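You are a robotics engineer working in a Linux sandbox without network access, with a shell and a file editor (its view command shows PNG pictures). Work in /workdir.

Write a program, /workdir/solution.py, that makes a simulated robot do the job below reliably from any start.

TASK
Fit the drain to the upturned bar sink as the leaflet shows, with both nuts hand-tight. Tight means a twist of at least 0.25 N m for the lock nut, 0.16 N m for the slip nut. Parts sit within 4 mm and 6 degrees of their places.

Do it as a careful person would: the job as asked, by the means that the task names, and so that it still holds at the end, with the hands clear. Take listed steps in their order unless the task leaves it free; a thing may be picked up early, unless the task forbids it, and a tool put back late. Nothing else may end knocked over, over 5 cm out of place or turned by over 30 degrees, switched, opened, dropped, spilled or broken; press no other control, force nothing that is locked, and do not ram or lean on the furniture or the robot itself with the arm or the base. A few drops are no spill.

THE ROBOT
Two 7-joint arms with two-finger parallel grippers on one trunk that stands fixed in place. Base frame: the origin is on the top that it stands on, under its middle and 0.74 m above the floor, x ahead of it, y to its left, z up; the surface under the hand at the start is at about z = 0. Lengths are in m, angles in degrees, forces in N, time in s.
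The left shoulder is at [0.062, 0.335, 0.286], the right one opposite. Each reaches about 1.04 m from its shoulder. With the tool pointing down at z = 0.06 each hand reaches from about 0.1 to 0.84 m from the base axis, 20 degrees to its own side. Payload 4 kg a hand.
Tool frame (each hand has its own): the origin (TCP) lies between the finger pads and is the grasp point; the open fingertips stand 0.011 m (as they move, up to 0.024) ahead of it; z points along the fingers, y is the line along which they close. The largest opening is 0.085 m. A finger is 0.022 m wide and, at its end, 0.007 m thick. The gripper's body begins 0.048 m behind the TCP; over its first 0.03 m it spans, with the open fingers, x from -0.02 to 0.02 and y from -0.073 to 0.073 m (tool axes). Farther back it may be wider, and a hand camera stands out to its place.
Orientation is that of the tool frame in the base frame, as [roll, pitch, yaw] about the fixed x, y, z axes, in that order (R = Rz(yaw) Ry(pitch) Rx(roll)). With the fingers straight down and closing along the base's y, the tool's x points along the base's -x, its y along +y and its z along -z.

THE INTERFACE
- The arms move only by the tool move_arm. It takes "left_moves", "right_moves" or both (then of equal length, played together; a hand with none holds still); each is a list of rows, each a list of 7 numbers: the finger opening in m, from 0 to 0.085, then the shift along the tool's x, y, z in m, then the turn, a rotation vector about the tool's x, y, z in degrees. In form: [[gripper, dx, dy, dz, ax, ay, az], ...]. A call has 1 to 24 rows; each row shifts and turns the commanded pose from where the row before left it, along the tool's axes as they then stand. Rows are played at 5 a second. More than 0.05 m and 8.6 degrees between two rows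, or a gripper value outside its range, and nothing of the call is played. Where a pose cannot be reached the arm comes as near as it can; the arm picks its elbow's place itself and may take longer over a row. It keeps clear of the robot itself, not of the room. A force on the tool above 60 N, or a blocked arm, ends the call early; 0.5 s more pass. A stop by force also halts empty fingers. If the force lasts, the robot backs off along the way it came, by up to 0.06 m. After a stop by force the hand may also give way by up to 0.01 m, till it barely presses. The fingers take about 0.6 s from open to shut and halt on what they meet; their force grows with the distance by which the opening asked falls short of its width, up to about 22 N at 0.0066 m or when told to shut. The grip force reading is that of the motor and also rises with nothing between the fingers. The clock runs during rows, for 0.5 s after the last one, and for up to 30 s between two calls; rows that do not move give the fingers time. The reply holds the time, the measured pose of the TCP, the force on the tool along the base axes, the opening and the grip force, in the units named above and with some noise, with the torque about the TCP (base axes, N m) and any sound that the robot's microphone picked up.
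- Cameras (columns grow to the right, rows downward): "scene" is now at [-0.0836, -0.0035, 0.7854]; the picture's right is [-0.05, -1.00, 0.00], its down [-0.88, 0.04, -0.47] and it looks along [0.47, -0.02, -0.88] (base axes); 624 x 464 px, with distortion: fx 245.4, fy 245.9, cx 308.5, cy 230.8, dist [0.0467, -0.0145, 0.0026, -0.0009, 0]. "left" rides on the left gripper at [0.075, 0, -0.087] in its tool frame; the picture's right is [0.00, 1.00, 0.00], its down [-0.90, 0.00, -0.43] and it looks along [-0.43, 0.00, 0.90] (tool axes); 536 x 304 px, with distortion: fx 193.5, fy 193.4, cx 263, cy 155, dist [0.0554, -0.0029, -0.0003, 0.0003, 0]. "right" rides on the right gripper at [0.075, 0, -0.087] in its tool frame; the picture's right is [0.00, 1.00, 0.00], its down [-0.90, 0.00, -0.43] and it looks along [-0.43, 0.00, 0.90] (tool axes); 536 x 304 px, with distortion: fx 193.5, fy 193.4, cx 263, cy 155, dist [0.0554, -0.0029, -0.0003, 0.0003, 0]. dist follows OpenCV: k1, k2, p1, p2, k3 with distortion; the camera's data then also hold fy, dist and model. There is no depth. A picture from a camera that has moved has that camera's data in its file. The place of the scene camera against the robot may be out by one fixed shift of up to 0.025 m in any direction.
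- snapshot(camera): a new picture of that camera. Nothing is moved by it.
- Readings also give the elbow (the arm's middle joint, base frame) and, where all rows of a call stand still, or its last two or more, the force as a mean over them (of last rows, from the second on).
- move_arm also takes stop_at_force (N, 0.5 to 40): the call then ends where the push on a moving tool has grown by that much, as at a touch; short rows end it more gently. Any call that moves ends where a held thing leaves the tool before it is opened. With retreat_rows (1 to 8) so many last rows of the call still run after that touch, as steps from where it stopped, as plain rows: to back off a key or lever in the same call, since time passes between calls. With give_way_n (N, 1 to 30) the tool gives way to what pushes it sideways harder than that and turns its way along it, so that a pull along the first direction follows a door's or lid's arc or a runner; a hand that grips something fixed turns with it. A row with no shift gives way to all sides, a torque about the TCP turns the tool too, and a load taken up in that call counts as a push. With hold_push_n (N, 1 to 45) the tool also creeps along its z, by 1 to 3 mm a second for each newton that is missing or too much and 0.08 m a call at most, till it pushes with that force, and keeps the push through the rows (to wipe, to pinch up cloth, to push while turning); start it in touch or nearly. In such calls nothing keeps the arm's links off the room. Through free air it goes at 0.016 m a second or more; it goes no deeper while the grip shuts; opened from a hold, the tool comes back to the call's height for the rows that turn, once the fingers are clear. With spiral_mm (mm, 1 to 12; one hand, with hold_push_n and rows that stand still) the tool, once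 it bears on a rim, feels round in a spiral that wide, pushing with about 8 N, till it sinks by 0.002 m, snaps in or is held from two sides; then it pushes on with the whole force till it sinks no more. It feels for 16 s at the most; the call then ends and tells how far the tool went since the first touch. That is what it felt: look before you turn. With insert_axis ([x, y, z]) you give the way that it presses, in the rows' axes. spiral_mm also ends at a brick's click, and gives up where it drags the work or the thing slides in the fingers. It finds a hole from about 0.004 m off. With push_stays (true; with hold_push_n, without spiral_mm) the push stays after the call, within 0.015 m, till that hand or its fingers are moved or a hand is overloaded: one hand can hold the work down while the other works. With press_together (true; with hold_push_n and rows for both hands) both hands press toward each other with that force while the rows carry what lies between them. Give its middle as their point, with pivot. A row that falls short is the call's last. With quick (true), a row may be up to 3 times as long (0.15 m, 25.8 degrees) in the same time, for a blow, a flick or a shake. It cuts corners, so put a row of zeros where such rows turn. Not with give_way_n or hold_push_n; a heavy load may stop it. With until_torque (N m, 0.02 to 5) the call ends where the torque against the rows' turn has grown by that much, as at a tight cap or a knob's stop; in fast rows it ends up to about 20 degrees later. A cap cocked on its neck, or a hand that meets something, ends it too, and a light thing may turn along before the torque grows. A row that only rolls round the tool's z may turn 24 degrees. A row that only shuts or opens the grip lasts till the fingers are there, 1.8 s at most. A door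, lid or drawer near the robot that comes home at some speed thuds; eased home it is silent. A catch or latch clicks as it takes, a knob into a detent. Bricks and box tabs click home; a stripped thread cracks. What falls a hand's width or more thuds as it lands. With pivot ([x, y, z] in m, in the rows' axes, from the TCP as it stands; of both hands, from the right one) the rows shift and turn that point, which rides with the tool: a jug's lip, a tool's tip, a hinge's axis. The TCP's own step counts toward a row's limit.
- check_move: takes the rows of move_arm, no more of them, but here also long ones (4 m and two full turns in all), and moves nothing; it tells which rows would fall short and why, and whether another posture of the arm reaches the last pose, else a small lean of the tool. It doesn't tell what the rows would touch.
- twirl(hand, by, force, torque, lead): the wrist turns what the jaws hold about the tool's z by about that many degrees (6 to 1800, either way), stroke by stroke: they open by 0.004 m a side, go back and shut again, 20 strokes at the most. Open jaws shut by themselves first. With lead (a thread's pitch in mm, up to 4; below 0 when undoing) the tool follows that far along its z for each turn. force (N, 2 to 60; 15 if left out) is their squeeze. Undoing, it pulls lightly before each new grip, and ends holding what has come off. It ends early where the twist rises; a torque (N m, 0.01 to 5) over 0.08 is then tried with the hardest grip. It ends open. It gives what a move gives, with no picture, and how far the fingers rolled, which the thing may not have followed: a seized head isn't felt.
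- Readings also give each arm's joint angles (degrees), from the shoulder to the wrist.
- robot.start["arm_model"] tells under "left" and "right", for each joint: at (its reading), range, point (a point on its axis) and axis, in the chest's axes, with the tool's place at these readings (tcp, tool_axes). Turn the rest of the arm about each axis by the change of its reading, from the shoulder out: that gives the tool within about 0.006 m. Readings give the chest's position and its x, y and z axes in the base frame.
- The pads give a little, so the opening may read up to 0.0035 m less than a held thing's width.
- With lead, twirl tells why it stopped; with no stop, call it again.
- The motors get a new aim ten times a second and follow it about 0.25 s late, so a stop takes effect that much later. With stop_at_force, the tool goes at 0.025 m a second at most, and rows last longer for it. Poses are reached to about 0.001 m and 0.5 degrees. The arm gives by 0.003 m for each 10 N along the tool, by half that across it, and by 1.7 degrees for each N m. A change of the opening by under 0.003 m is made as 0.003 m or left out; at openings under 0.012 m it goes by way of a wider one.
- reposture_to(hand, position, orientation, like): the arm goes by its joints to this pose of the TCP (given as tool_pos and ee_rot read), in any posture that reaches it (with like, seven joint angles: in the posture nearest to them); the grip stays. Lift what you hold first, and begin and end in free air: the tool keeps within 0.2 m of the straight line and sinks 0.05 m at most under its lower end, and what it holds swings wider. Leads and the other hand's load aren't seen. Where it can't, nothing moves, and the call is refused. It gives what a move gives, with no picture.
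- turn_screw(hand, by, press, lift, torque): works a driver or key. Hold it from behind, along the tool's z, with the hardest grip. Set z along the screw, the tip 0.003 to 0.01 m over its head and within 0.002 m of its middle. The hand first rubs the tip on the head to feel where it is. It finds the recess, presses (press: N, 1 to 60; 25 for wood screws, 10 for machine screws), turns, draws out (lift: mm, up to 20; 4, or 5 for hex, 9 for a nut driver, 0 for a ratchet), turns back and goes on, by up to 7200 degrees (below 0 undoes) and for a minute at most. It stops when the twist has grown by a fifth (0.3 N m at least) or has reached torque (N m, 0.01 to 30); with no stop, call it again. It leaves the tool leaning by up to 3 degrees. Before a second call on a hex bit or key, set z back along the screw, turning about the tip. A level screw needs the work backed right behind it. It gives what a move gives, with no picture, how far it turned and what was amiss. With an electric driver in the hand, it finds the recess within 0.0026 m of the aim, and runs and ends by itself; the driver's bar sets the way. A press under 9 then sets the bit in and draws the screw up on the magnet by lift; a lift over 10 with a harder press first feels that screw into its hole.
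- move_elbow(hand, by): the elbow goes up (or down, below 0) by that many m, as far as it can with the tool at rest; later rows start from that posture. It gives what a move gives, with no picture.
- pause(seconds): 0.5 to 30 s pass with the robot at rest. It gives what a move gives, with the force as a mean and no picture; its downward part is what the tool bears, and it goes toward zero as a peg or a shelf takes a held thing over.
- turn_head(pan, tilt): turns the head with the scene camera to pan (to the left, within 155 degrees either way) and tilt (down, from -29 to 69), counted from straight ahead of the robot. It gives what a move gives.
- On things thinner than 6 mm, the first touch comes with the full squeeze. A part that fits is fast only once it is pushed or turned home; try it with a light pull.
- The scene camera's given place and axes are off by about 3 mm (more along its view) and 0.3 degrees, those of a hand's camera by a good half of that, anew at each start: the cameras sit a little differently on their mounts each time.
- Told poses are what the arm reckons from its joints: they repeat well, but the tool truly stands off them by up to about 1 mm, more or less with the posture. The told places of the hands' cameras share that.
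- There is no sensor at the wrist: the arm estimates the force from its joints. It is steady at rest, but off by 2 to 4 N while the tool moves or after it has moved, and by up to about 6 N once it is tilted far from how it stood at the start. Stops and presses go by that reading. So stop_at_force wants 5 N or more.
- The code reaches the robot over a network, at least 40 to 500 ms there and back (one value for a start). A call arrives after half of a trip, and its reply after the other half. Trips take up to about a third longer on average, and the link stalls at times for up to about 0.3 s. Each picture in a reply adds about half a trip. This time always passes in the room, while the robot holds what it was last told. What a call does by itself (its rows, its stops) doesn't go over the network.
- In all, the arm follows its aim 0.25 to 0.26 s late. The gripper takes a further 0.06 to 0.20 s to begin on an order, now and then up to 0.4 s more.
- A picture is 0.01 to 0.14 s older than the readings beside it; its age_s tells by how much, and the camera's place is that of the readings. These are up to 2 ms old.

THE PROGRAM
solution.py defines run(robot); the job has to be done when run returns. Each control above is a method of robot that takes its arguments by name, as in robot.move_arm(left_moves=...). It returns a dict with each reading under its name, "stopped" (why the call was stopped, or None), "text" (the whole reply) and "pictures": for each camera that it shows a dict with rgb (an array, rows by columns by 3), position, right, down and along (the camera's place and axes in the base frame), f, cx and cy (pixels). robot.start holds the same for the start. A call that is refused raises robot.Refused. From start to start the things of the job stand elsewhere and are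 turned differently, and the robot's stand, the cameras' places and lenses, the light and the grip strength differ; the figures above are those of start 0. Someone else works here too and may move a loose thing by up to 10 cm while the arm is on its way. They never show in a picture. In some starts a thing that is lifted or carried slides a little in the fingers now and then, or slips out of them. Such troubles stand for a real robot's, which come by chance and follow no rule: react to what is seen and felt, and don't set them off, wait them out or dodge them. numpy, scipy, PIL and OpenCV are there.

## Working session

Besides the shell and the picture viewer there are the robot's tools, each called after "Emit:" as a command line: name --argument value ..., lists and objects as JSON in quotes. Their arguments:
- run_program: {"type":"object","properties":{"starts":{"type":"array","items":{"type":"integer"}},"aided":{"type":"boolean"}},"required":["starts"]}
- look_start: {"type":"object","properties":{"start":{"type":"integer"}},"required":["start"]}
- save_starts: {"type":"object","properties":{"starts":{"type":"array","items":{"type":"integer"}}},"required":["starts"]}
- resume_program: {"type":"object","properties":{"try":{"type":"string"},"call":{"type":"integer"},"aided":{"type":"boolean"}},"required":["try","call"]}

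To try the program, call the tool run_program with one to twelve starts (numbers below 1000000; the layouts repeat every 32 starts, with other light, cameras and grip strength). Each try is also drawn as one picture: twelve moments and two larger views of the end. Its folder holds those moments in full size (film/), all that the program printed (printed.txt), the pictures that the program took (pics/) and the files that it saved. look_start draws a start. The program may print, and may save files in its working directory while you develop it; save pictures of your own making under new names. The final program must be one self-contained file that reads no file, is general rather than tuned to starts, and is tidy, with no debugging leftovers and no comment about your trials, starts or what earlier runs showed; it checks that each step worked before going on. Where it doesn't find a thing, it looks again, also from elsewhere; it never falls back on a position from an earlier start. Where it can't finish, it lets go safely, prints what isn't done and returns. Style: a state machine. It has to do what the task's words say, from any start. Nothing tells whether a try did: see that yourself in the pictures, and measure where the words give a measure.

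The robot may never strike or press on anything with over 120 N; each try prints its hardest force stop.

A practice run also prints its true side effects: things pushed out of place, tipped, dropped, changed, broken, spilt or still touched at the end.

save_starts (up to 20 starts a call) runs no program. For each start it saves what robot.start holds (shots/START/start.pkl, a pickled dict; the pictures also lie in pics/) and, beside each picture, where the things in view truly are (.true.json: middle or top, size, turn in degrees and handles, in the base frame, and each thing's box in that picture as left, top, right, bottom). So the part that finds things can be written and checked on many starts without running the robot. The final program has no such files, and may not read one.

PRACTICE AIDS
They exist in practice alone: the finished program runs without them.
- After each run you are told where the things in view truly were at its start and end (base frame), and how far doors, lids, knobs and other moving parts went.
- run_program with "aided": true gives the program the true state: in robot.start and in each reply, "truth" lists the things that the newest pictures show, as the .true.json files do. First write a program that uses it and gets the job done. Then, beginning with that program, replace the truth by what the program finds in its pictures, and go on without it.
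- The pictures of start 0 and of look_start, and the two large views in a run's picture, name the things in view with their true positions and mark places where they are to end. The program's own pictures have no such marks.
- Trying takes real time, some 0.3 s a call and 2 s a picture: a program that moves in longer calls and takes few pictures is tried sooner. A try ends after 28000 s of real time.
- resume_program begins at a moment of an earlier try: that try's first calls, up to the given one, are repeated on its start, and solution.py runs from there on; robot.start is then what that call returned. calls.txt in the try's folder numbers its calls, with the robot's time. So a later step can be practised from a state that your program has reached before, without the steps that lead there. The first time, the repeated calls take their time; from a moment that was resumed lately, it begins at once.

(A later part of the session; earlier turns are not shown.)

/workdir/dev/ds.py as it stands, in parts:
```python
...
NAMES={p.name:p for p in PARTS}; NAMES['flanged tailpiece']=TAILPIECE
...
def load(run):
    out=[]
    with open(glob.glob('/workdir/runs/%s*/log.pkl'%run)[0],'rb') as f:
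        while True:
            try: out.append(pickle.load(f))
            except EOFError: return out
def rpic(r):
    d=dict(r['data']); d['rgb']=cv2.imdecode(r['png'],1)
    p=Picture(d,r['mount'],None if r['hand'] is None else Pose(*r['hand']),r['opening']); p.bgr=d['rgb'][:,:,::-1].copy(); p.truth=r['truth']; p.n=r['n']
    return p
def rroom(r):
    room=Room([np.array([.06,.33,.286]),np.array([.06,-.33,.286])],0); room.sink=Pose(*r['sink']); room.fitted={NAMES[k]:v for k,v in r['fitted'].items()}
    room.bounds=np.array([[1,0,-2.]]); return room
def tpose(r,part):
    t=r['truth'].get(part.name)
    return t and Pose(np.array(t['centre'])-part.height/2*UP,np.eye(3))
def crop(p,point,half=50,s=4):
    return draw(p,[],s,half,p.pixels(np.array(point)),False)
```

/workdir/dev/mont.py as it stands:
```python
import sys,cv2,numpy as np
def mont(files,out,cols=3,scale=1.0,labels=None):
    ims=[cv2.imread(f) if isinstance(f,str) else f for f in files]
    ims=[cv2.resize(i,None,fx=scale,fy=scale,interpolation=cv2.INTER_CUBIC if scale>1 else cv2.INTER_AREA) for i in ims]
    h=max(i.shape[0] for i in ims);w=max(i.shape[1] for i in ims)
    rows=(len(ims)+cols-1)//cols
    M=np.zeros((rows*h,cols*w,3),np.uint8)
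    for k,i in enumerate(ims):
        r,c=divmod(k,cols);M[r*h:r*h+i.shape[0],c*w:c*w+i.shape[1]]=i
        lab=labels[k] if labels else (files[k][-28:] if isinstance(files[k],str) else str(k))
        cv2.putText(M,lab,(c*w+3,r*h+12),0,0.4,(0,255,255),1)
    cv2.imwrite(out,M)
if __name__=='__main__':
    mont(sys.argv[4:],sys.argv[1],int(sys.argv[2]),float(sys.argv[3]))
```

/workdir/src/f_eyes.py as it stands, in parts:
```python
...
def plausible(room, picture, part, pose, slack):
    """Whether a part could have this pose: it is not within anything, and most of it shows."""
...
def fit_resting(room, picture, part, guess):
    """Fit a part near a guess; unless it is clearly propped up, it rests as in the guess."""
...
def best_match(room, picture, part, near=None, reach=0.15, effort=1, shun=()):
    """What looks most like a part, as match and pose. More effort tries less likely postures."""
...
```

```bash
cd /workdir; cat dev/z_dev.py dev/ds.py dev/show.sh dev/bench.py dev/bheld.py dev/showfalse.py; ls runs; ls runs/023_start1 | head; ls start0 start0/pics
```

```text
# ======== development harness
import pickle, time, traceback
DEV = dict(truth={}, n=0, job=None, log=[], state='')
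_call = Link.call
def call(self, control, **a):
    r = _call(self, control, **a)
    DEV['n'] += 1
    if control == 'snapshot':
        DEV['truth'] = {t['name'].replace('flanged ', ''): t for t in r.get('truth', [])}
    elif control != 'check_move':
        ex = [l for l in r['text'].split('\n') if not l.startswith(('clock','left_','right_','chest','head pan','taken','left joints','right joints'))]
        if ex: print('     >>', DEV['n'], control, [e[:110] for e in ex])
    elif 'fall short' in r['text']:
        print('     >> check', r['text'][-150:].replace('\n', ' '))
    return r
Link.call = call
_pinit = Picture.__init__
def pinit(self, data, mount, hand=None, opening=None):
    _pinit(self, data, mount, hand, opening)
    job = DEV['job']; self.truth = DEV['truth']
    ok, jpg = cv2.imencode('.png', data['rgb'])
    d = {k: v for k, v in data.items() if k != 'rgb'}
    rec = dict(n=DEV['n'], state=DEV['state'], data=d, png=jpg, mount=mount, hand=None if hand is None else (hand.p, hand.R), opening=opening, truth=self.truth,
               part=job.undone[0].name if job.undone else None, arm=job.arm.name, load=bool(job.arm.load), held=None if job.arm.held is None else (job.arm.held.p, job.arm.held.R),
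               sink=None if job.room.sink is None else (job.room.sink.p, job.room.sink.R), fitted={p.name: z for p, z in job.room.fitted.items()})
    with open('log.pkl', 'ab') as f: pickle.dump(rec, f)
Picture.__init__ = pinit
def mm(v): return np.round(np.asarray(v) * 1000, 1).tolist()
def err(part, pose, picture):
    t = picture.truth.get(part.name)
    s = 'at %s tilt %.0f' % (mm(pose.p), angle_between(pose.axis, UP))
    if t: s += ' err %s (true tilt %s)' % (mm(pose.outward(part.height / 2 * UP) - t['centre']), t['tilt'])
    return s
def hook(name, show):
    f = globals()[name]
    def g(*a, **k):
        r = f(*a, **k); s = show(r, *a, **k)
        if s: print('   ', DEV['n'], name, s)
        return r
    globals()[name] = g
def _sink(r, room, picture, held=()):
    t = picture.truth.get('bar sink')
    return '%s %s yaw %.1f' % (r, mm(room.sink.p[:2]) if room.sink else None, bearing(room.sink.R[:, 0]) if room.sink else 0) + (' err %s' % mm(room.sink.p[:2] - t['centre'][:2]) if t and r else '')
hook('locate_sink', _sink)
hook('calibrate', lambda r, room, v: '%d views %s %s sink %s' % (len(v), mm(r[:3]), np.round(r[3:], 2), mm(room.sink.p[:2])))
def _best(r, room, picture, part, near=None, reach=0, effort=1, shun=()):
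    m, pose = r; mine = part is DEV['job'].part
    t = picture.truth.get(part.name)
    good = pose is not None and t and length(pose.outward(part.height / 2 * UP) - t['centre']) < (0.01 if picture.hand is not None else 0.04)
    if not mine and (m < (0.6 if picture.hand is not None else 0.4) or good or not picture.truth): return
    return '%s e%d %.2f %s' % (part.name, effort, m, err(part, pose, picture) if pose else (t and (t['centre'], t['tilt'])))
hook('best_match', _best)
_again = Job.look_again
def again(self, picture, sure, enough):
    m, p = fit_resting(self.room, picture, self.part, self.room.loose[self.part])
    print('   ', DEV['n'], 'again %.2f' % m, err(self.part, p, picture))
    return _again(self, picture, sure, enough)
Job.look_again = again
def _held(r, picture, part, held):
    pose = picture.hand.carrying(r)
    return 'kept ' + err(part, pose, picture) if r is held else 'SLIDE %s %.1f  %s' % (mm(r.p - held.p), angle_between(r.axis, held.axis), err(part, pose, picture))
hook('fit_held', _held)
def _seat(r, room, picture, part):
    t = picture.truth.get(part.name)
    return '%s %s' % (part.name, r and round(r * 1000, 1)) + (' true %s %s tilt %s yaw %s' % (t['centre'], t['foot_top_z'], t['tilt'], t['yaw']) if t else '')
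hook('fit_seated', _seat)
def method(cls, name, show):
    f = getattr(cls, name)
    def g(self, *a, **k):
        r = f(self, *a, **k); print('   ', DEV['n'], self.name, name, show(self, r, *a, **k)); return r
    setattr(cls, name, g)
method(Arm, 'travel', lambda s, r, *a, **k: '%s yaw %.0f lean %.0f q %s' % (np.round(r.p, 3), wrap(r.yaw), r.lean, np.round(s.reading('joint angles')).astype(int).tolist()))
method(Arm, 'feel_toward', lambda s, r, goal, **k: '%s left %s F %s' % (r, mm(goal.p - s.pose.p), s.reading('wrist_force')) + (' foot %.4f' % s.pose.outward(s.held.p)[2] if s.load else ''))
method(Arm, 'grasp', lambda s, r, *a: 'opening %.4f force %s held %s slant %.0f' % (s.opening, s.reading('grasp_force'), mm(s.held.p), s.slant))
method(Arm, 'stroke', lambda s, r, *a: '%.0f %s opening %.4f M %s F %s' % (r[0], r[1], s.opening, s.reading('moment'), s.reading('wrist_force')))
def state(name):
    f = getattr(Job, name)
    def g(self):
        DEV['state'] = name
        print('== %s [%s] call %d t=%.0f' % (name, self.undone[0].name if self.undone else '', DEV['n'], self.link.readings['clock']))
        return f(self)
    setattr(Job, name, g)
for n in 'survey find pick set_aside place check tighten_lock_nut tighten_slip_nut confirm recover finish give_up'.split():
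    if hasattr(Job, n): state(n)
def run(robot):
    job = DEV['job'] = Job(robot)
    try:
        if 'dev_main' in globals(): dev_main(job)
        else: job.run()
    except Exception:
        print(traceback.format_exc()[-1500:])
import sys,glob,json,re,os,time,cv2,numpy as np
sys.path.insert(0,'/workdir/dev')
from mont import mont
src=''.join(open(f).read() for f in sorted(glob.glob('/workdir/src/[a-z]_*.py')))
exec(compile(src,'sol','exec'))
A0=np.column_stack([[0,1,0],[-0.9026,0,-0.4307],[-0.4307,0,0.9026]])
NAMES={p.name:p for p in PARTS}; NAMES['flanged tailpiece']=TAILPIECE
def pic(f,opening=0.085,mount=np.zeros(6)):
    d=json.load(open(f.replace('.png','.json'))); d['rgb']=cv2.imread(f)[:,:,::-1].copy()
    hand=None
    if 'scene' not in f:
        R=np.column_stack([d[k] for k in('right','down','along')])@A0.T
        hand=Pose(np.array(d['position'])-R@CAMERA,R)
    p=Picture(d,mount,hand,opening); p.bgr=d['rgb'][:,:,::-1].copy(); p.f=f
    return p
def truth(k):
    T={}
    for c in('scene','left','right'):
        for t in json.load(open('/workdir/shots/%d/pics/000_%s.true.json'%(k%32,c)))['things']: T[t['name']]=t
    return T
def draw(p,items,s=4,half=60,centre=None,mask=True):
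    im=cv2.resize(p.bgr,None,fx=s,fy=s,interpolation=cv2.INTER_CUBIC)
    if mask:
        for c in cv2.findContours(cv2.resize((p.cover==0).astype(np.uint8),None,fx=s,fy=s,interpolation=0),cv2.RETR_LIST,cv2.CHAIN_APPROX_NONE)[0]: cv2.polylines(im,[c],True,(255,255,0),1)
    U=[]
    for o,pose in items:
        uv,n=p.trace(o,pose);U.append(uv)
        for a,b in zip((uv+.5)*s-.5,n):
            cv2.circle(im,tuple(int(v*16) for v in a),14,(0,255,0),-1,cv2.LINE_AA,4)
    if centre is None:
        U=np.vstack(U);centre=(U.min(0)+U.max(0))/2
    if half is None: return im
    return cv2.getRectSubPix(im,(int(2*half*s),int(2*half*s)),tuple(float(v) for v in np.array(centre)*s))
import pickle
def load(run):
    out=[]
    with open(glob.glob('/workdir/runs/%s*/log.pkl'%run)[0],'rb') as f:
        while True:
            try: out.append(pickle.load(f))
            except EOFError: return out
def rpic(r):
    d=dict(r['data']); d['rgb']=cv2.imdecode(r['png'],1)
    p=Picture(d,r['mount'],None if r['hand'] is None else Pose(*r['hand']),r['opening']); p.bgr=d['rgb'][:,:,::-1].copy(); p.truth=r['truth']; p.n=r['n']
    return p
def rroom(r):
    room=Room([np.array([.06,.33,.286]),np.array([.06,-.33,.286])],0); room.sink=Pose(*r['sink']); room.fitted={NAMES[k]:v for k,v in r['fitted'].items()}
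    room.bounds=np.array([[1,0,-2.]]); return room
def tpose(r,part):
    t=r['truth'].get(part.name)
    return t and Pose(np.array(t['centre'])-part.height/2*UP,np.eye(3))
def crop(p,point,half=50,s=4):
    return draw(p,[],s,half,p.pixels(np.array(point)),False)
#!/bin/bash
# show.sh run [from-line-pattern]
grep -v -E "\['stops so far[^']*'\]" /workdir/runs/$1*/printed.txt | sed -e "s/'stops so far[^']*', //" | awk '/>> check/{c++; if(c>2) next} !/>> check/{c=0} {print}' | cut -c1-${W:-170}
# true and false matches in logged hand pictures
from ds import *
import sys
from multiprocessing import Pool
runs=sys.argv[2:]; effort=int(sys.argv[1])
recs=[(run,r) for run in runs for r in load(run) if r['hand'] is not None and r['state'] in('find','pick','check') and r['sink'] is not None and r['truth']]
def one(a):
    run,r=a; p=rpic(r); room=rroom(r); out=[]
    centre=p.camera.p+p.camera.R[:,2]*(p.camera.p[2]/-p.camera.R[2,2])
    for part in PARTS:
        t=tpose(r,part)
        if t and t.p[2]<0.01: room.loose[part]=t
    for part in PARTS:
        if r['state']=='check' and r['part']==part.name: room.fitted[part]=part.seat
    for part in PARTS:
        if part in room.fitted or (r['load'] and r['part']==part.name): continue
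        if effort>1 and PARTS.index(part)>PARTS.index(NAMES[r['part']])+1 and part not in (TAILPIECE,SLIP_NUT): continue
        t=r['truth'].get(part.name)
        t0=time.time()
        tm=None
        if t and length((np.array(t['centre'])-centre)[:2])<0.2:
            m,pose=best_match(room,p,part,np.array(t['centre']),0.03,effort)
            tm=(round(float(m),2), None if pose is None else round(float(1000*length(pose.outward(part.height/2*UP)-t['centre'])),1), round(float(length(p.camera.p-t['centre'])),2), round(float(p.sees(np.array(t['centre'])+circle(part.radius,0)).mean()),2))
        m,pose=best_match(room,p,part,centre,0.25 if effort<3 else 0.18,effort,[np.array(t['centre'])] if t else [])
        out.append((run,r['n'],part.name,tm,round(float(m),2),None if pose is None else (pose.p,pose.R),time.time()-t0))
    return out
if __name__=='__main__':
    with Pool(2) as P: R=[x for o in P.map(one,recs[::1 if effort==1 else 3]) for x in o]
    pickle.dump(R,open('/tmp/bench%d.pkl'%effort,'wb'))
    for part in PARTS:
        X=[x for x in R if x[2]==part.name]
        print(part.name,'time %.1f'%np.mean([x[6] for x in X]))
        print('  true',sorted([x[3] for x in X if x[3]],key=lambda t:t[0])[:14])
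        print('  false',sorted([(x[4],x[0][-2:],x[1]) for x in X])[::-1][:10])
from ds import *
ims=[];lab=[]
for run in sys.argv[1:]:
    last=None
    for r in load(run):
        if not r['load'] or r['hand'] is None: continue
        part=NAMES[r['part']]; t=r['truth'].get(part.name)
        if not t: continue
        p=rpic(r); held=Pose(*r['held'])
        if last==part: continue
        last=part
        out=[]
        for d in ([0,0,0],[0.003,0,0.002],[-0.002,0,-0.004]):
            h=fit_held(p,part,held.moved(np.array(d)))
            pose=p.hand.carrying(h)
            out.append('%s %.0f'%(np.round(1000*(pose.outward(part.height/2*UP)-t['centre'])@p.hand.R,1),angle_between(pose.axis,UP)))
        p0=p.hand.carrying(held)
        m=p.match(part_outline(part,pose,p.camera.p),pose,part.tint,either=True)[0]
        print(run[-6:],r['n'],'%-16s'%part.name,'grasp',np.round(1000*(p0.outward(part.height/2*UP)-t['centre'])@p.hand.R,1),t['tilt'],'m %.2f'%m,out)
        h=fit_held(p,part,held);pose=p.hand.carrying(h)
        ims.append(draw(p,[(part_outline(part,pose,p.camera.p),pose)],2,70 if part not in RINGS+(SHELL,) else 100,None,False));lab.append('%s %d %.2f'%(run[-2:],r['n'],m))
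mont(ims[:24],'dev/m.png',5,1,lab)
from ds import *
R=pickle.load(open('/tmp/bench%s.pkl'%sys.argv[1],'rb'))
logs={}
ims=[];lab=[]
for name in sys.argv[2:]:
    part=globals()[name]
    X=sorted([x for x in R if x[2]==part.name and x[5] is not None],key=lambda x:-x[4])[:24//len(sys.argv[2:])]
    for x in X:
        if x[0] not in logs: logs[x[0]]={r['n']:r for r in load(x[0])}
        r=logs[x[0]][x[1]];p=rpic(r);pose=Pose(*x[5]);room=rroom(r)
        ims.append(draw(p,[(part_outline(part,pose,p.camera.p,room.stack(without=part)),pose)],3,45,None,False));lab.append('%s %d m%.2f z%.3f'%(x[0][-2:],x[1],x[4],pose.p[2]))
mont(ims,'dev/m.png',6,1,lab)
002_start1
004_start0
005_start0
006_start0
007_start0
008_start13
009_start13
010_start13
011_start1
011_start11
011_start13
011_start15
011_start2
011_start5
012_start13
013_start13
014_start13
015_start13
016_start13
017_start13
018_start13
019_start0
020_start1
021_start1
022_start2
022_start7
023_start1
023_start8
calls.txt
film
film.png
log.pkl
pics
printed.txt
solution.py
start0:
pics

start0/pics:
000_left.json
000_left.png
000_right.json
000_right.png
000_scene.json
000_scene.png
```

```bash
cd /workdir; dev/show.sh 023_start1 | cut -c1-220 | head -220
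```

```text
== survey [rubber gasket] call 0 t=0
    1 locate_sink True [355.5, -32.9] yaw 89.9 err [-4.5, -2.9]
    8 right travel [ 0.277 -0.455  0.38 ] yaw -30 lean 0 q [-27, -9, 2, 101, 0, 88, 0]
    14 left travel [0.301 0.395 0.38 ] yaw 15 lean 0 q [-9, -9, 5, 101, 1, 88, -1]
    15 best_match rubber gasket e1 0.98 at [294.8, 354.1, 18.0] tilt 0 err [-6.2, 2.1, -0.5] (true tilt 0)
    15 best_match rubber gasket e1 0.98 at [294.8, 354.2, 18.0] tilt 0 err [-6.2, 2.2, -0.5] (true tilt 0)
    15 best_match tailpiece e1 0.50 at [304.1, 49.6, 127.0] tilt 0 err [157.1, 374.6, 127.0] (true tilt 0)
== find [rubber gasket] call 15 t=32
    19 left travel [ 0.366 -0.006  0.256] yaw -111 lean 25 q [25, 19, -8, 99, -26, 60, 91]
    20 locate_sink True [362.4, -29.8] yaw 90.0 err [2.4, 0.2]
    23 left travel [ 0.344 -0.007  0.256] yaw -51 lean 25 q [52, 6, 4, 116, -3, 33, 4]
    24 locate_sink True [361.5, -30.0] yaw 90.2 err [1.5, 0.0]
    27 left travel [ 0.333 -0.035  0.256] yaw 9 lean 25 q [83, 18, 18, 100, 22, 57, -86]
    28 locate_sink True [361.8, -30.0] yaw 90.0 err [1.8, -0.0]
    28 calibrate 3 views [0.1, -0.2, 2.1] [ 0.05 -0.03  0.01] sink [361.9, -30.1]
    33 left travel [0.343 0.367 0.175] yaw 15 lean 0 q [-1, 8, 7, 126, -1, 46, -6]
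    34 best_match rubber gasket e3 0.98 at [302.5, 353.4, 18.0] tilt 0 err [1.5, 1.4, -0.5] (true tilt 0)
== pick [rubber gasket] call 34 t=68
    37 left travel [0.357 0.359 0.112] yaw -57 lean -16 q [4, 24, -4, 122, 19, 46, 35]
    38 again 0.97 at [303.3, 352.6, 18.0] tilt 0 err [2.3, 0.6, -0.5] (true tilt 0)
    40 left feel_toward False left [0.3, -0.3, -0.0] F [-0.3, -0.5, 0.4]
    42 again 0.86 at [303.1, 352.0, 18.0] tilt 0 err [2.1, 0.0, -0.5] (true tilt 0)
    43 left grasp opening 0.0113 force 36.2 held [2.9, 48.5, 22.6] slant -16
== place [rubber gasket] call 44 t=93
    48 left travel [ 0.406 -0.009  0.241] yaw -60 lean -16 q [40, 39, -13, 66, 10, 92, 7]
    49 fit_held kept at [361.5, -30.3, 218.5] tilt 0 err [0.5, -1.3, -0.0] (true tilt 0)
    49 locate_sink True [362.7, -29.6] yaw 89.9 err [2.7, 0.4]
    51 left feel_toward False left [0.3, -0.5, -0.5] F [-0.6, -1.3, 0.5] foot 0.1612
== check [rubber gasket] call 53 t=111
    56 right travel [ 0.237 -0.507  0.38 ] yaw -45 lean 0 q [-33, -9, 10, 101, 1, 88, -2]
    59 left travel [ 0.384 -0.067  0.232] yaw -60 lean -12 q [45, 41, -14, 63, 10, 89, 2]
    60 locate_sink True [362.4, -30.3] yaw 89.9 err [2.4, -0.3]
    60 fit_seated rubber gasket 126.7 true [0.359, -0.03, 0.129] [0.127, 0.13] tilt 0 yaw -70.0
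== find [friction ring] call 60 t=117
    64 left travel [0.382 0.187 0.175] yaw -60 lean 0 q [13, 17, -13, 114, 5, 50, 31]
    65 best_match friction ring e3 0.98 at [358.0, 227.5, 18.0] tilt 0 err [2.0, -0.5, -0.0] (true tilt 0)
== pick [friction ring] call 65 t=124
    69 left travel [0.145 0.477 0.38 ] yaw 60 lean 0 q [-31, -22, 16, 109, 6, 92, -14]
    74 right travel [ 0.386 -0.047  0.257] yaw -35 lean 0 q [36, 20, -6, 92, 2, 68, -78]
    75 locate_sink True [361.2, -31.0] yaw 90.0 err [1.2, -1.0]
    78 right travel [ 0.341 -0.051  0.256] yaw 45 lean 25 q [28, 0, -17, 122, 1, 32, -1]
    79 locate_sink True [359.7, -28.9] yaw 90.2 err [-0.3, 1.1]
    83 right travel [ 0.343 -0.006  0.257] yaw 125 lean 0 q [44, 20, -6, 92, 2, 68, 74]
    84 locate_sink True [359.8, -30.3] yaw 90.5 err [-0.2, -0.3]
    84 calibrate 3 views [0.5, -0.1, 3.8] [0.08 0.1  0.01] sink [360.2, -30.7]
    87 right travel [0.32  0.195 0.114] yaw 115 lean 8 q [56, 44, -7, 78, -2, 53, 55]
    88 again 0.98 at [355.6, 226.9, 18.0] tilt 0 err [-0.4, -1.1, -0.0] (true tilt 0)
    90 right feel_toward False left [-0.6, 0.3, 0.6] F [-0.3, -1.1, 0.0]
    92 again 0.97 at [356.2, 227.2, 18.0] tilt 0 err [0.2, -0.8, -0.0] (true tilt 0)
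    93 right grasp opening 0.0119 force 36.6 held [1.0, 48.5, 21.4] slant 8
== place [friction ring] call 94 t=180
    98 right travel [ 0.32  -0.058  0.239] yaw 120 lean 8 q [33, 13, -7, 106, -7, 60, 83]
    99 fit_held kept at [360.4, -31.2, 217.2] tilt 0 err [-0.5, 0.8, 0.2] (true tilt 0)
    99 locate_sink True [359.8, -30.4] yaw 90.2 err [-0.2, -0.4]
    102 right feel_toward False left [0.8, -0.4, 0.5] F [1.6, 1.8, -0.5] foot 0.1625
== check [friction ring] call 104 t=200
    107 right travel [0.338 0.006 0.235] yaw 120 lean -12 q [55, 25, -4, 89, 13, 72, 56]
    108 locate_sink True [360.0, -30.4] yaw 90.1 err [0.0, -0.4]
    108 fit_seated friction ring 129.2 true [0.359, -0.031, 0.131] [0.13, 0.132] tilt 0 yaw -62.0
== find [lock shell] call 108 t=204
    111 right travel [ 0.406 -0.251  0.175] yaw 90 lean 0 q [18, 16, 6, 115, -2, 49, 80]
    112 best_match lock shell e3 0.89 at [410.1, -294.4, 0.0] tilt 0 err [-0.9, -0.4, 0.0] (true tilt 0)
== pick [lock shell] call 112 t=209
    118 right travel [ 0.422 -0.314  0.127] yaw -60 lean -16 q [-1, 28, 10, 110, -21, 55, -36]
    119 again 0.89 at [411.1, -294.4, -0.0] tilt 0 err [0.1, -0.4, -0.0] (true tilt 0)
    121 right feel_toward False left [-0.3, 0.1, -0.3] F [2.4, 0.0, 1.2]
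    123 again 0.93 at [410.9, -294.5, -0.0] tilt 0 err [-0.1, -0.5, -0.0] (true tilt 0)
    124 right grasp opening 0.0577 force 36.8 held [12.3, 0.0, 54.2] slant -16
== place [lock shell] call 125 t=236
    129 right travel [ 0.362 -0.032  0.274] yaw -45 lean -16 q [32, 19, -2, 92, -15, 73, -74]
    130 fit_held kept at [360.1, -31.0, 217.4] tilt 0 err [0.1, -0.9, -0.6] (true tilt 0)
    130 locate_sink True [360.2, -30.7] yaw 90.0 err [0.2, -0.7]
    133 right feel_toward False left [0.2, -0.0, -3.3] F [-0.4, 0.4, 5.1] foot 0.1313
== check [lock shell] call 135 t=255
    138 right travel [ 0.39  -0.061  0.237] yaw -45 lean -12 q [30, 22, -1, 94, -13, 68, -70]
    139 locate_sink True [360.6, -30.7] yaw 90.0 err [0.6, -0.7]
    139 fit_seated lock shell 131.6 true [0.36, -0.03, 0.153] [0.132, 0.174] tilt 0 yaw -164.0
== find [lock nut] call 139 t=259
    142 right travel [ 0.561 -0.376  0.175] yaw -60 lean 0 q [2, 33, 12, 87, -8, 61, -48]
    143 best_match slip nut e1 0.71 at [537.8, -337.3, 6.1] tilt 6 err [312.2, -84.0, 5.5] (true tilt 0)
    143 best_match lock nut e3 0.03 at [565.7, -343.2, 42.5] tilt 65 err [32.6, -6.6, 39.4] (true tilt 0)
    147 right travel [ 0.225 -0.616  0.38 ] yaw -60 lean 0 q [-50, 2, 11, 91, 0, 87, 1]
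    148 best_match lock nut e1 0.00 ([0.535, -0.333, 0.005], 0)
    150 best_match lock nut e2 0.60 at [500.5, -323.8, 45.0] tilt 90 err [-38.5, 11.2, 40.0] (true tilt 0)
    153 right travel [ 0.526 -0.367  0.175] yaw -60 lean 0 q [-6, 29, -2, 94, 2, 57, -57]
    154 best_match lock nut e3 0.13 at [555.0, -362.3, 45.0] tilt 90 err [16.3, -26.7, 40.0] (true tilt 0)
    157 right travel [ 0.225 -0.616  0.38 ] yaw -60 lean 0 q [-48, 2, 12, 91, 0, 87, 1]
    159 best_match lock nut e2 0.00 ([0.535, -0.333, 0.005], 0)
    161 best_match lock nut e2 0.00 ([0.535, -0.333, 0.005], 0)
    166 right travel [ 0.396 -0.066  0.302] yaw -45 lean 0 q [34, 17, -5, 87, 2, 76, -84]
    167 locate_sink True [360.4, -30.8] yaw 90.1 err [0.4, -0.8]
    167 best_match lock nut e3 0.00 ([0.535, -0.333, 0.005], 0)
    170 right travel [ 0.485 -0.435  0.175] yaw -45 lean 0 q [-10, 25, 5, 100, -3, 55, -28]
    171 best_match lock nut e3 0.89 at [535.8, -334.3, 0.0] tilt 0 err [0.8, -1.3, -0.5] (true tilt 0)
== pick [lock nut] call 171 t=384
    174 right travel [ 0.536 -0.334  0.096] yaw 0 lean 0 q [-5, 37, -6, 97, 5, 46, -4]
    175 again 0.89 at [535.2, -333.1, 0.0] tilt 0 err [0.2, -0.1, -0.5] (true tilt 0)
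    177 right feel_toward False left [-0.2, 0.2, -0.5] F [1.2, 0.1, 0.8]
    180 again 0.88 at [535.5, -333.2, -0.0] tilt 0 err [0.5, -0.2, -0.5] (true tilt 0)
    181 right grasp opening 0.0571 force 36.7 held [-0.6, 0.0, 21.1] slant 0
== place [lock nut] call 182 t=412
    186 right travel [ 0.361 -0.031  0.239] yaw 0 lean 0 q [36, 20, -11, 96, 4, 65, -49]
    187 fit_held kept at [359.6, -31.0, 218.2] tilt 0 err [0.6, 0.0, -0.3] (true tilt 0)
    187 locate_sink True [360.3, -30.4] yaw 90.1 err [0.3, -0.4]
    190 right feel_toward False left [-0.7, -0.2, -3.6] F [-0.2, -1.2, 6.5] foot 0.1826
== check [lock nut] call 192 t=430
    195 right travel [ 0.403 -0.03   0.288] yaw 0 lean -12 q [29, 28, -11, 74, -2, 87, -39]
    196 locate_sink True [360.9, -30.2] yaw 90.0 err [0.9, -0.2]
    196 fit_seated lock nut 180.0 true [0.36, -0.03, 0.187] [0.183, 0.192] tilt 0 yaw -54.0
== tighten_lock_nut [lock nut] call 196 t=434
    200 right travel [ 0.361 -0.03   0.242] yaw 45 lean 0 q [41, 20, -6, 95, 2, 65, -2]
    201 locate_sink True [360.6, -30.4] yaw 90.1 err [0.6, -0.4]
    203 right feel_toward False left [0.0, 0.6, -0.3] F [2.0, 0.1, -0.2]
     >> 204 twirl ['fingers rolled: 360.0', 'strokes: 3']
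    206 locate_sink True [360.9, -30.8] yaw 90.1 err [-0.1, -0.8]
    208 right feel_toward False left [-0.0, -0.4, -0.1] F [1.1, 0.3, 0.4]
     >> 209 twirl ['fingers rolled: 360.0', 'strokes: 3']
    211 locate_sink True [360.9, -30.7] yaw 90.1 err [-0.1, -0.7]
    213 right feel_toward False left [-0.2, 0.4, -0.2] F [3.1, -0.1, -2.4]
     >> 214 twirl ['fingers rolled: 360.0', 'strokes: 3']
    216 locate_sink True [360.8, -30.6] yaw 90.1 err [-0.2, -0.6]
    218 right feel_toward False left [0.2, -0.2, -0.0] F [1.1, -1.4, 0.5]
     >> 219 twirl ['fingers rolled: 360.0', 'strokes: 3']
    221 locate_sink True [360.9, -30.8] yaw 90.1 err [-0.1, -0.8]
    223 right feel_toward False left [0.1, -0.5, -0.1] F [1.9, -1.1, -2.2]
     >> 224 twirl ['fingers rolled: 11.0', 'strokes: 2', 'stopped: the twist at the wrist rose to the torque asked for']
== confirm [lock nut] call 226 t=592
    229 right travel [ 0.391 -0.001  0.288] yaw 45 lean -12 q [48, 32, 6, 68, -3, 93, 2]
    230 locate_sink True [360.4, -30.3] yaw 90.1 err [-0.6, -0.3]
    230 fit_seated lock nut 174.5 true [0.361, -0.03, 0.178] [0.174, 0.183] tilt 0 yaw -74.0
== find [tailpiece washer] call 230 t=596
    235 right travel [ 0.252 -0.452  0.175] yaw 15 lean 0 q [-22, 0, 11, 135, 0, 45, 48]
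    236 best_match tailpiece washer e3 0.93 at [202.5, -463.8, 0.0] tilt 0 err [0.5, 0.2, -0.2] (true tilt 0)
== pick [tailpiece washer] call 236 t=606
    240 right travel [ 0.212 -0.497  0.099] yaw -75 lean -24 q [-50, 28, 10, 124, -13, 53, -5]
    241 again 0.96 at [202.8, -463.7, 0.0] tilt 0 err [0.8, 0.3, -0.2] (true tilt 0)
    243 right feel_toward False left [-0.3, 0.5, -0.6] F [2.0, 0.1, -0.4]
    245 again 0.92 at [202.7, -463.1, -0.0] tilt 0 err [0.7, 0.9, -0.3] (true tilt 0)
     >> 246 move_arm ['stopped in row 1 (right hand): the force on the tool passed its limit at 60 N (the readings are from after the']
Setback: the jaws did not close on the tailpiece washer.
== recover [tailpiece washer] call 246 t=625
== find [tailpiece washer] call 247 t=627
    250 right travel [ 0.216 -0.511  0.175] yaw -75 lean 0 q [-38, 2, 12, 133, -1, 45, -23]
    251 best_match tailpiece washer e3 0.97 at [199.6, -455.5, 0.0] tilt 0 err [0.6, 0.5, -0.2] (true tilt 0)
== pick [tailpiece washer] call 251 t=630
    254 right travel [ 0.217 -0.473  0.102] yaw -45 lean -16 q [-39, 21, 6, 132, -4, 44, 3]
    255 again 0.96 at [199.7, -455.2, 0.0] tilt 0 err [0.7, 0.8, -0.2] (true tilt 0)
    258 right feel_toward False left [-0.1, 0.4, -0.2] F [1.2, 0.0, -0.3]
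    260 again 0.93 at [199.1, -455.0, 0.0] tilt 0 err [0.1, 1.0, -0.2] (true tilt 0)
    261 right grasp opening 0.0328 force 37.0 held [4.4, 0.0, 32.5] slant -16
     >> 262 move_arm ['stopped in row 2 (right hand): the held thing left the tool; the commanded pose is now the measured one']
Setback: the tailpiece washer slipped out of the jaws.
== recover [tailpiece washer] call 262 t=648
== find [tailpiece washer] call 263 t=650
    266 right travel [ 0.234 -0.49   0.175] yaw -45 lean 0 q [-36, 2, 8, 133, -1, 45, -1]
    267 best_match tailpiece washer e3 0.94 at [205.4, -449.0, 0.0] tilt 0 err [0.4, -0.0, -0.2] (true tilt 0)
== pick [tailpiece washer] call 267 t=653
    270 right travel [ 0.222 -0.466  0.102] yaw -45 lean -16 q [-36, 21, 7, 132, -5, 44, 2]
    271 again 0.96 at [205.4, -448.9, 0.0] tilt 0 err [0.4, 0.1, -0.2] (true tilt 0)
    273 right feel_toward False left [-0.2, 0.4, 0.2] F [3.3, 1.4, -0.1]
    275 again 0.00 at [205.4, -448.9, 0.0] tilt 0 err [41.4, 63.1, -0.2] (true tilt 0)
    275 best_match tailpiece washer e3 0.85 at [164.5, -511.6, -0.0] tilt 0 err [0.5, 0.4, -0.3] (true tilt 0)
== pick [tailpiece washer] call 276 t=669
    279 right travel [ 0.182 -0.529  0.102] yaw -45 lean -16 q [-46, 23, 11, 128, -2, 45, 14]
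    280 again 0.96 at [164.9, -511.5, -0.0] tilt 0 err [0.9, 0.5, -0.3] (true tilt 0)
    283 right feel_toward False left [-0.5, 0.7, 0.3] F [2.4, 0.1, -0.7]
    286 again 0.92 at [164.6, -511.0, -0.0] tilt 0 err [0.6, 1.0, -0.3] (true tilt 0)
    287 right grasp opening 0.0345 force 36.9 held [5.5, 0.0, 29.9] slant -16
== place [tailpiece washer] call 288 t=687
    292 right travel [ 0.363 -0.033  0.248] yaw -45 lean -16 q [23, 22, -13, 94, -13, 68, -75]
    293 fit_held kept at [361.6, -31.2, 218.4] tilt 0 err [0.6, -0.3, 0.2] (true tilt 1)
    293 locate_sink True [361.1, -30.9] yaw 90.1 err [0.1, -0.9]
     >> 296 move_arm ['stopped in row 6 (right hand): the force on the tool changed by as much as was asked; the commanded pose now l']
    296 right feel_toward True left [0.3, -0.2, -3.5] F [0.3, 0.8, 0.9] foot 0.1905
== check [tailpiece washer] call 298 t=706
    301 right travel [ 0.391 -0.061  0.296] yaw -45 lean -12 q [23, 20, -11, 86, -8, 77, -76]
    302 locate_sink True [361.0, -30.6] yaw 90.1 err [0.0, -0.6]
    302 fit_seated tailpiece washer 190.2 true [0.361, -0.03, 0.196] [0.191, 0.202] tilt 0 yaw -101.0
== find [tailpiece] call 302 t=710
    311 right travel [ 0.06 -0.66  0.38] yaw -90 lean 0 q [-66, 2, 25, 92, -1, 87, 1]
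    316 left travel [ 0.195 -0.311  0.175] yaw 15 lean 0 q [73, 56, -15, 42, 13, 83, -98]
    317 best_match tailpiece e3 0.91 at [149.0, -324.6, -0.0] tilt 0 err [2.0, 0.4, -0.0] (true tilt 0)
== pick [tailpiece] call 317 t=743
    321 left travel [ 0.194 -0.313  0.134] yaw 15 lean -32 q [59, 62, -14, 46, -19, 79, -77]
    322 again 0.87 at [148.0, -324.9, -0.2] tilt 2 err [2.2, 0.3, -0.2] (true tilt 0)
    324 left feel_toward False left [0.8, -0.3, 0.3] F [-0.3, 0.2, -0.1]
    326 again 0.51 at [148.1, -325.1, -0.2] tilt 2 err [2.2, 0.2, -0.2] (true tilt 0)
    326 best_match tailpiece e3 0.47 at [147.9, -325.1, -0.9] tilt 0 err [1.0, -0.2, -0.9] (true tilt 0)
    327 left grasp opening 0.0377 force 37.4 held [32.1, 0.0, 62.8] slant -30
== place [tailpiece] call 328 t=781
    332 left travel [ 0.364 -0.029  0.298] yaw 30 lean -30 q [26, 32, -11, 74, -22, 88, -63]
    333 fit_held kept at [360.9, -30.4, 227.6] tilt 0 err [1.9, 0.7, -0.4] (true tilt 2)
    333 locate_sink True [362.0, -29.5] yaw 90.2 err [1.0, 0.5]
     >> 335 move_arm ['stopped in row 7 (left hand): the force on the tool changed by as much as was asked; the commanded pose now li']
    335 left feel_toward True left [-0.0, -0.3, -4.4] F [-1.0, 1.5, 0.3] foot 0.1954
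== check [tailpiece] call 337 t=797
    340 left travel [0.414 0.001 0.291] yaw 30 lean -22 q [26, 32, -8, 70, -15, 88, -62]
    341 locate_sink True [362.7, -29.3] yaw 90.1 err [1.7, 0.7]
    341 fit_seated tailpiece 194.2 true [0.36, -0.03, 0.233] [0.195, 0.271] tilt 0 yaw 99.0
== find [slip nut] call 341 t=800
    345 left travel [ 0.276 -0.241  0.175] yaw 15 lean 0 q [67, 47, -4, 59, 4, 74, -86]
    346 best_match slip nut e3 0.97 at [227.5, -253.9, 0.0] tilt 0 err [1.5, 0.1, -0.5] (true tilt 0)
== pick [slip nut] call 346 t=808
    349 left travel [ 0.228 -0.254  0.098] yaw 15 lean -0 q [72, 51, -4, 66, 4, 63, -91]
    350 again 0.94 at [227.6, -254.6, 0.0] tilt 0 err [1.6, -0.6, -0.5] (true tilt 0)
    353 left feel_toward False left [-0.2, -0.6, 0.7] F [-0.3, -1.2, -0.2]
    355 again 0.77 at [227.7, -254.5, -0.0] tilt 0 err [1.7, -0.5, -0.5] (true tilt 0)
    356 left grasp opening 0.0571 force 36.4 held [-0.3, 0.0, 22.5] slant 0
== place [slip nut] call 357 t=825
    361 left travel [ 0.363 -0.029  0.318] yaw 15 lean 0 q [47, 22, -4, 76, 2, 81, -66]
    362 fit_held kept at [363.3, -30.3, 295.5] tilt 0 err [2.3, 0.7, 0.0] (true tilt 0)
    362 locate_sink True [362.4, -29.3] yaw 90.1 err [1.4, 0.7]
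    365 left feel_toward False left [0.0, 1.0, 0.3] F [0.0, -1.1, 0.7] foot 0.2052
== check [slip nut] call 367 t=846
    370 left travel [ 0.403 -0.018  0.297] yaw 15 lean -12 q [36, 31, -5, 69, -7, 88, -55]
    371 locate_sink True [362.7, -29.3] yaw 90.0 err [1.7, 0.7]
    371 fit_seated slip nut 190.1 true [0.361, -0.03, 0.199] [0.192, 0.207] tilt 0 yaw 26.0
== tighten_slip_nut [slip nut] call 371 t=849
    375 left travel [ 0.319 -0.004  0.255] yaw -30 lean 45 q [55, 4, -19, 134, 80, 31, -112]
    376 locate_sink True [362.0, -30.7] yaw 90.2 err [1.0, -0.7]
```

```bash
cd /workdir; dev/show.sh 023_start1 | cut -c1-220 | tail -n +220; sed -n '240,265p;374,400p' runs/023_start1/calls.txt | cut -c1-250
```

```text
    376 locate_sink True [362.0, -30.7] yaw 90.2 err [1.0, -0.7]
    379 left feel_toward False left [-0.5, -0.9, -0.6] F [-0.8, -0.8, -0.2]
    383 left stroke 100 False opening 0.0568 M [-0.39, -0.08, 0.16] F [-6.1, 2.3, -1.5]
     >> 388 move_arm ['stopped in row 13 (left hand): the torque grew by the amount asked; the commanded pose is now the measured one']
    388 left stroke 83 True opening 0.0580 M [-0.32, -0.34, 0.3] F [-1.6, -2.9, -0.8]
     >> 394 move_arm ['stopped in row 14 (left hand): the torque grew by the amount asked; the commanded pose is now the measured one']
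    394 left stroke 97 True opening 0.0571 M [-0.28, 0.04, 0.27] F [-2.6, -0.3, 0.6]
    400 left stroke 100 False opening 0.0580 M [-0.43, -0.35, 0.24] F [-6.1, 2.5, -0.3]
    405 left stroke 100 False opening 0.0568 M [-0.45, -0.13, 0.3] F [-5.5, 4.7, -1.2]
     >> 411 move_arm ['stopped in row 14 (left hand): the torque grew by the amount asked; the commanded pose is now the measured one']
    411 left stroke 100 True opening 0.0580 M [-0.43, -0.19, 0.3] F [-1.6, -0.8, -1.4]
     >> 417 move_arm ['stopped in row 14 (left hand): the torque grew by the amount asked; the commanded pose is now the measured one']
    417 left stroke 101 True opening 0.0568 M [-0.05, -0.22, 0.37] F [-1.8, 0.2, -0.1]
     >> 422 move_arm ['stopped in row 14 (left hand): the torque grew by the amount asked; the commanded pose is now the measured one']
    422 left stroke 100 True opening 0.0580 M [0.01, -0.18, 0.41] F [-1.7, -3.6, -0.1]
== confirm [slip nut] call 424 t=975
    429 left travel [ 0.332 -0.061  0.297] yaw -135 lean -12 q [85, 28, 37, 77, 175, -81, -96]
    430 locate_sink True [361.0, -26.1] yaw 88.4 err [2.0, -0.1]
    430 fit_seated slip nut 185.3 true [0.359, -0.026, 0.194] [0.187, 0.202] tilt 0 yaw -42.0
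== finish [] call 430 t=983
    441 left travel [0.301 0.395 0.38 ] yaw 15 lean 0 q [66, 35, 133, 102, 154, -102, -128]
The drain is fitted and both nuts are tight.
240 614.9 s move_arm
241 615.3 s snapshot
242 617.7 s move_arm
243 620.9 s move_arm
244 622.2 s move_arm
245 622.7 s snapshot
246 624.8 s move_arm
247 626.6 s move_arm
248 627.2 s check_move
249 628.7 s move_arm
250 629.8 s move_arm
251 630.3 s snapshot
252 631.9 s check_move
253 634.0 s move_arm
254 635.1 s move_arm
255 635.6 s snapshot
256 637.8 s move_arm
257 639.2 s move_arm
258 642.3 s move_arm
259 643.7 s move_arm
260 644.2 s snapshot
261 646.5 s move_arm
262 647.8 s move_arm
263 649.5 s move_arm
264 650.1 s check_move
265 651.9 s move_arm
374 855.9 s move_arm
375 857.8 s move_arm
376 858.3 s snapshot
377 859.9 s move_arm
378 861.2 s move_arm
379 864.4 s move_arm
380 865.8 s move_arm
381 867.1 s move_arm
382 869.0 s move_arm
383 873.5 s move_arm
384 875.3 s move_arm
385 879.3 s move_arm
386 880.6 s move_arm
387 882.5 s move_arm
388 886.3 s move_arm
389 887.6 s move_arm
390 891.2 s move_arm
391 892.6 s move_arm
392 894.0 s move_arm
393 896.0 s move_arm
394 900.3 s move_arm
395 901.6 s move_arm
396 905.5 s move_arm
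397 906.9 s move_arm
398 908.3 s move_arm
399 910.3 s move_arm
400 914.1 s move_arm
```

```bash
cd /workdir; export OMP_NUM_THREADS=1 OPENBLAS_NUM_THREADS=1; cat > dev/t.py <<'E'
from ds import *
L={r['n']:r for r in load('023_start1')}
ims=[];lab=[]
for n in (143,154,171,245,260,286):
    r=L[n];p=rpic(r);room=rroom(r)
    part=NAMES[r['part']]
    t=tpose(r,part)
    print(n,part.name,t.p,fit_resting(room,p,part,t)[0], best_match(room,p,part,t.p,0.1,1)[0], plausible(room,p,part,t,0.005))
    ims.append(crop(p,t.p,50,4));lab.append(str(n))
mont(ims,'dev/m.png',3,1,lab)
E
python3 dev/t.py
```

```text
143 lock nut [ 5.35e-01 -3.33e-01  5.00e-04] 0.8482396106746076 0.8408539542494025 True
154 lock nut [ 5.35e-01 -3.33e-01  5.00e-04] 0.8185588056155567 0.8280281313113038 True
171 lock nut [ 5.35e-01 -3.33e-01  5.00e-04] 0.9031166652200103 0.8904934163504824 True
245 tailpiece washer [ 2.02e-01 -4.64e-01  2.50e-04] 0.9221667429419085 0.9259982103296738 True
260 tailpiece washer [ 1.99e-01 -4.56e-01  2.50e-04] 0.9207236295400882 0.9211296588049093 True
286 tailpiece washer [ 1.64e-01 -5.12e-01  2.50e-04] 0.9242301171475842 0.9232969905910254 True
```

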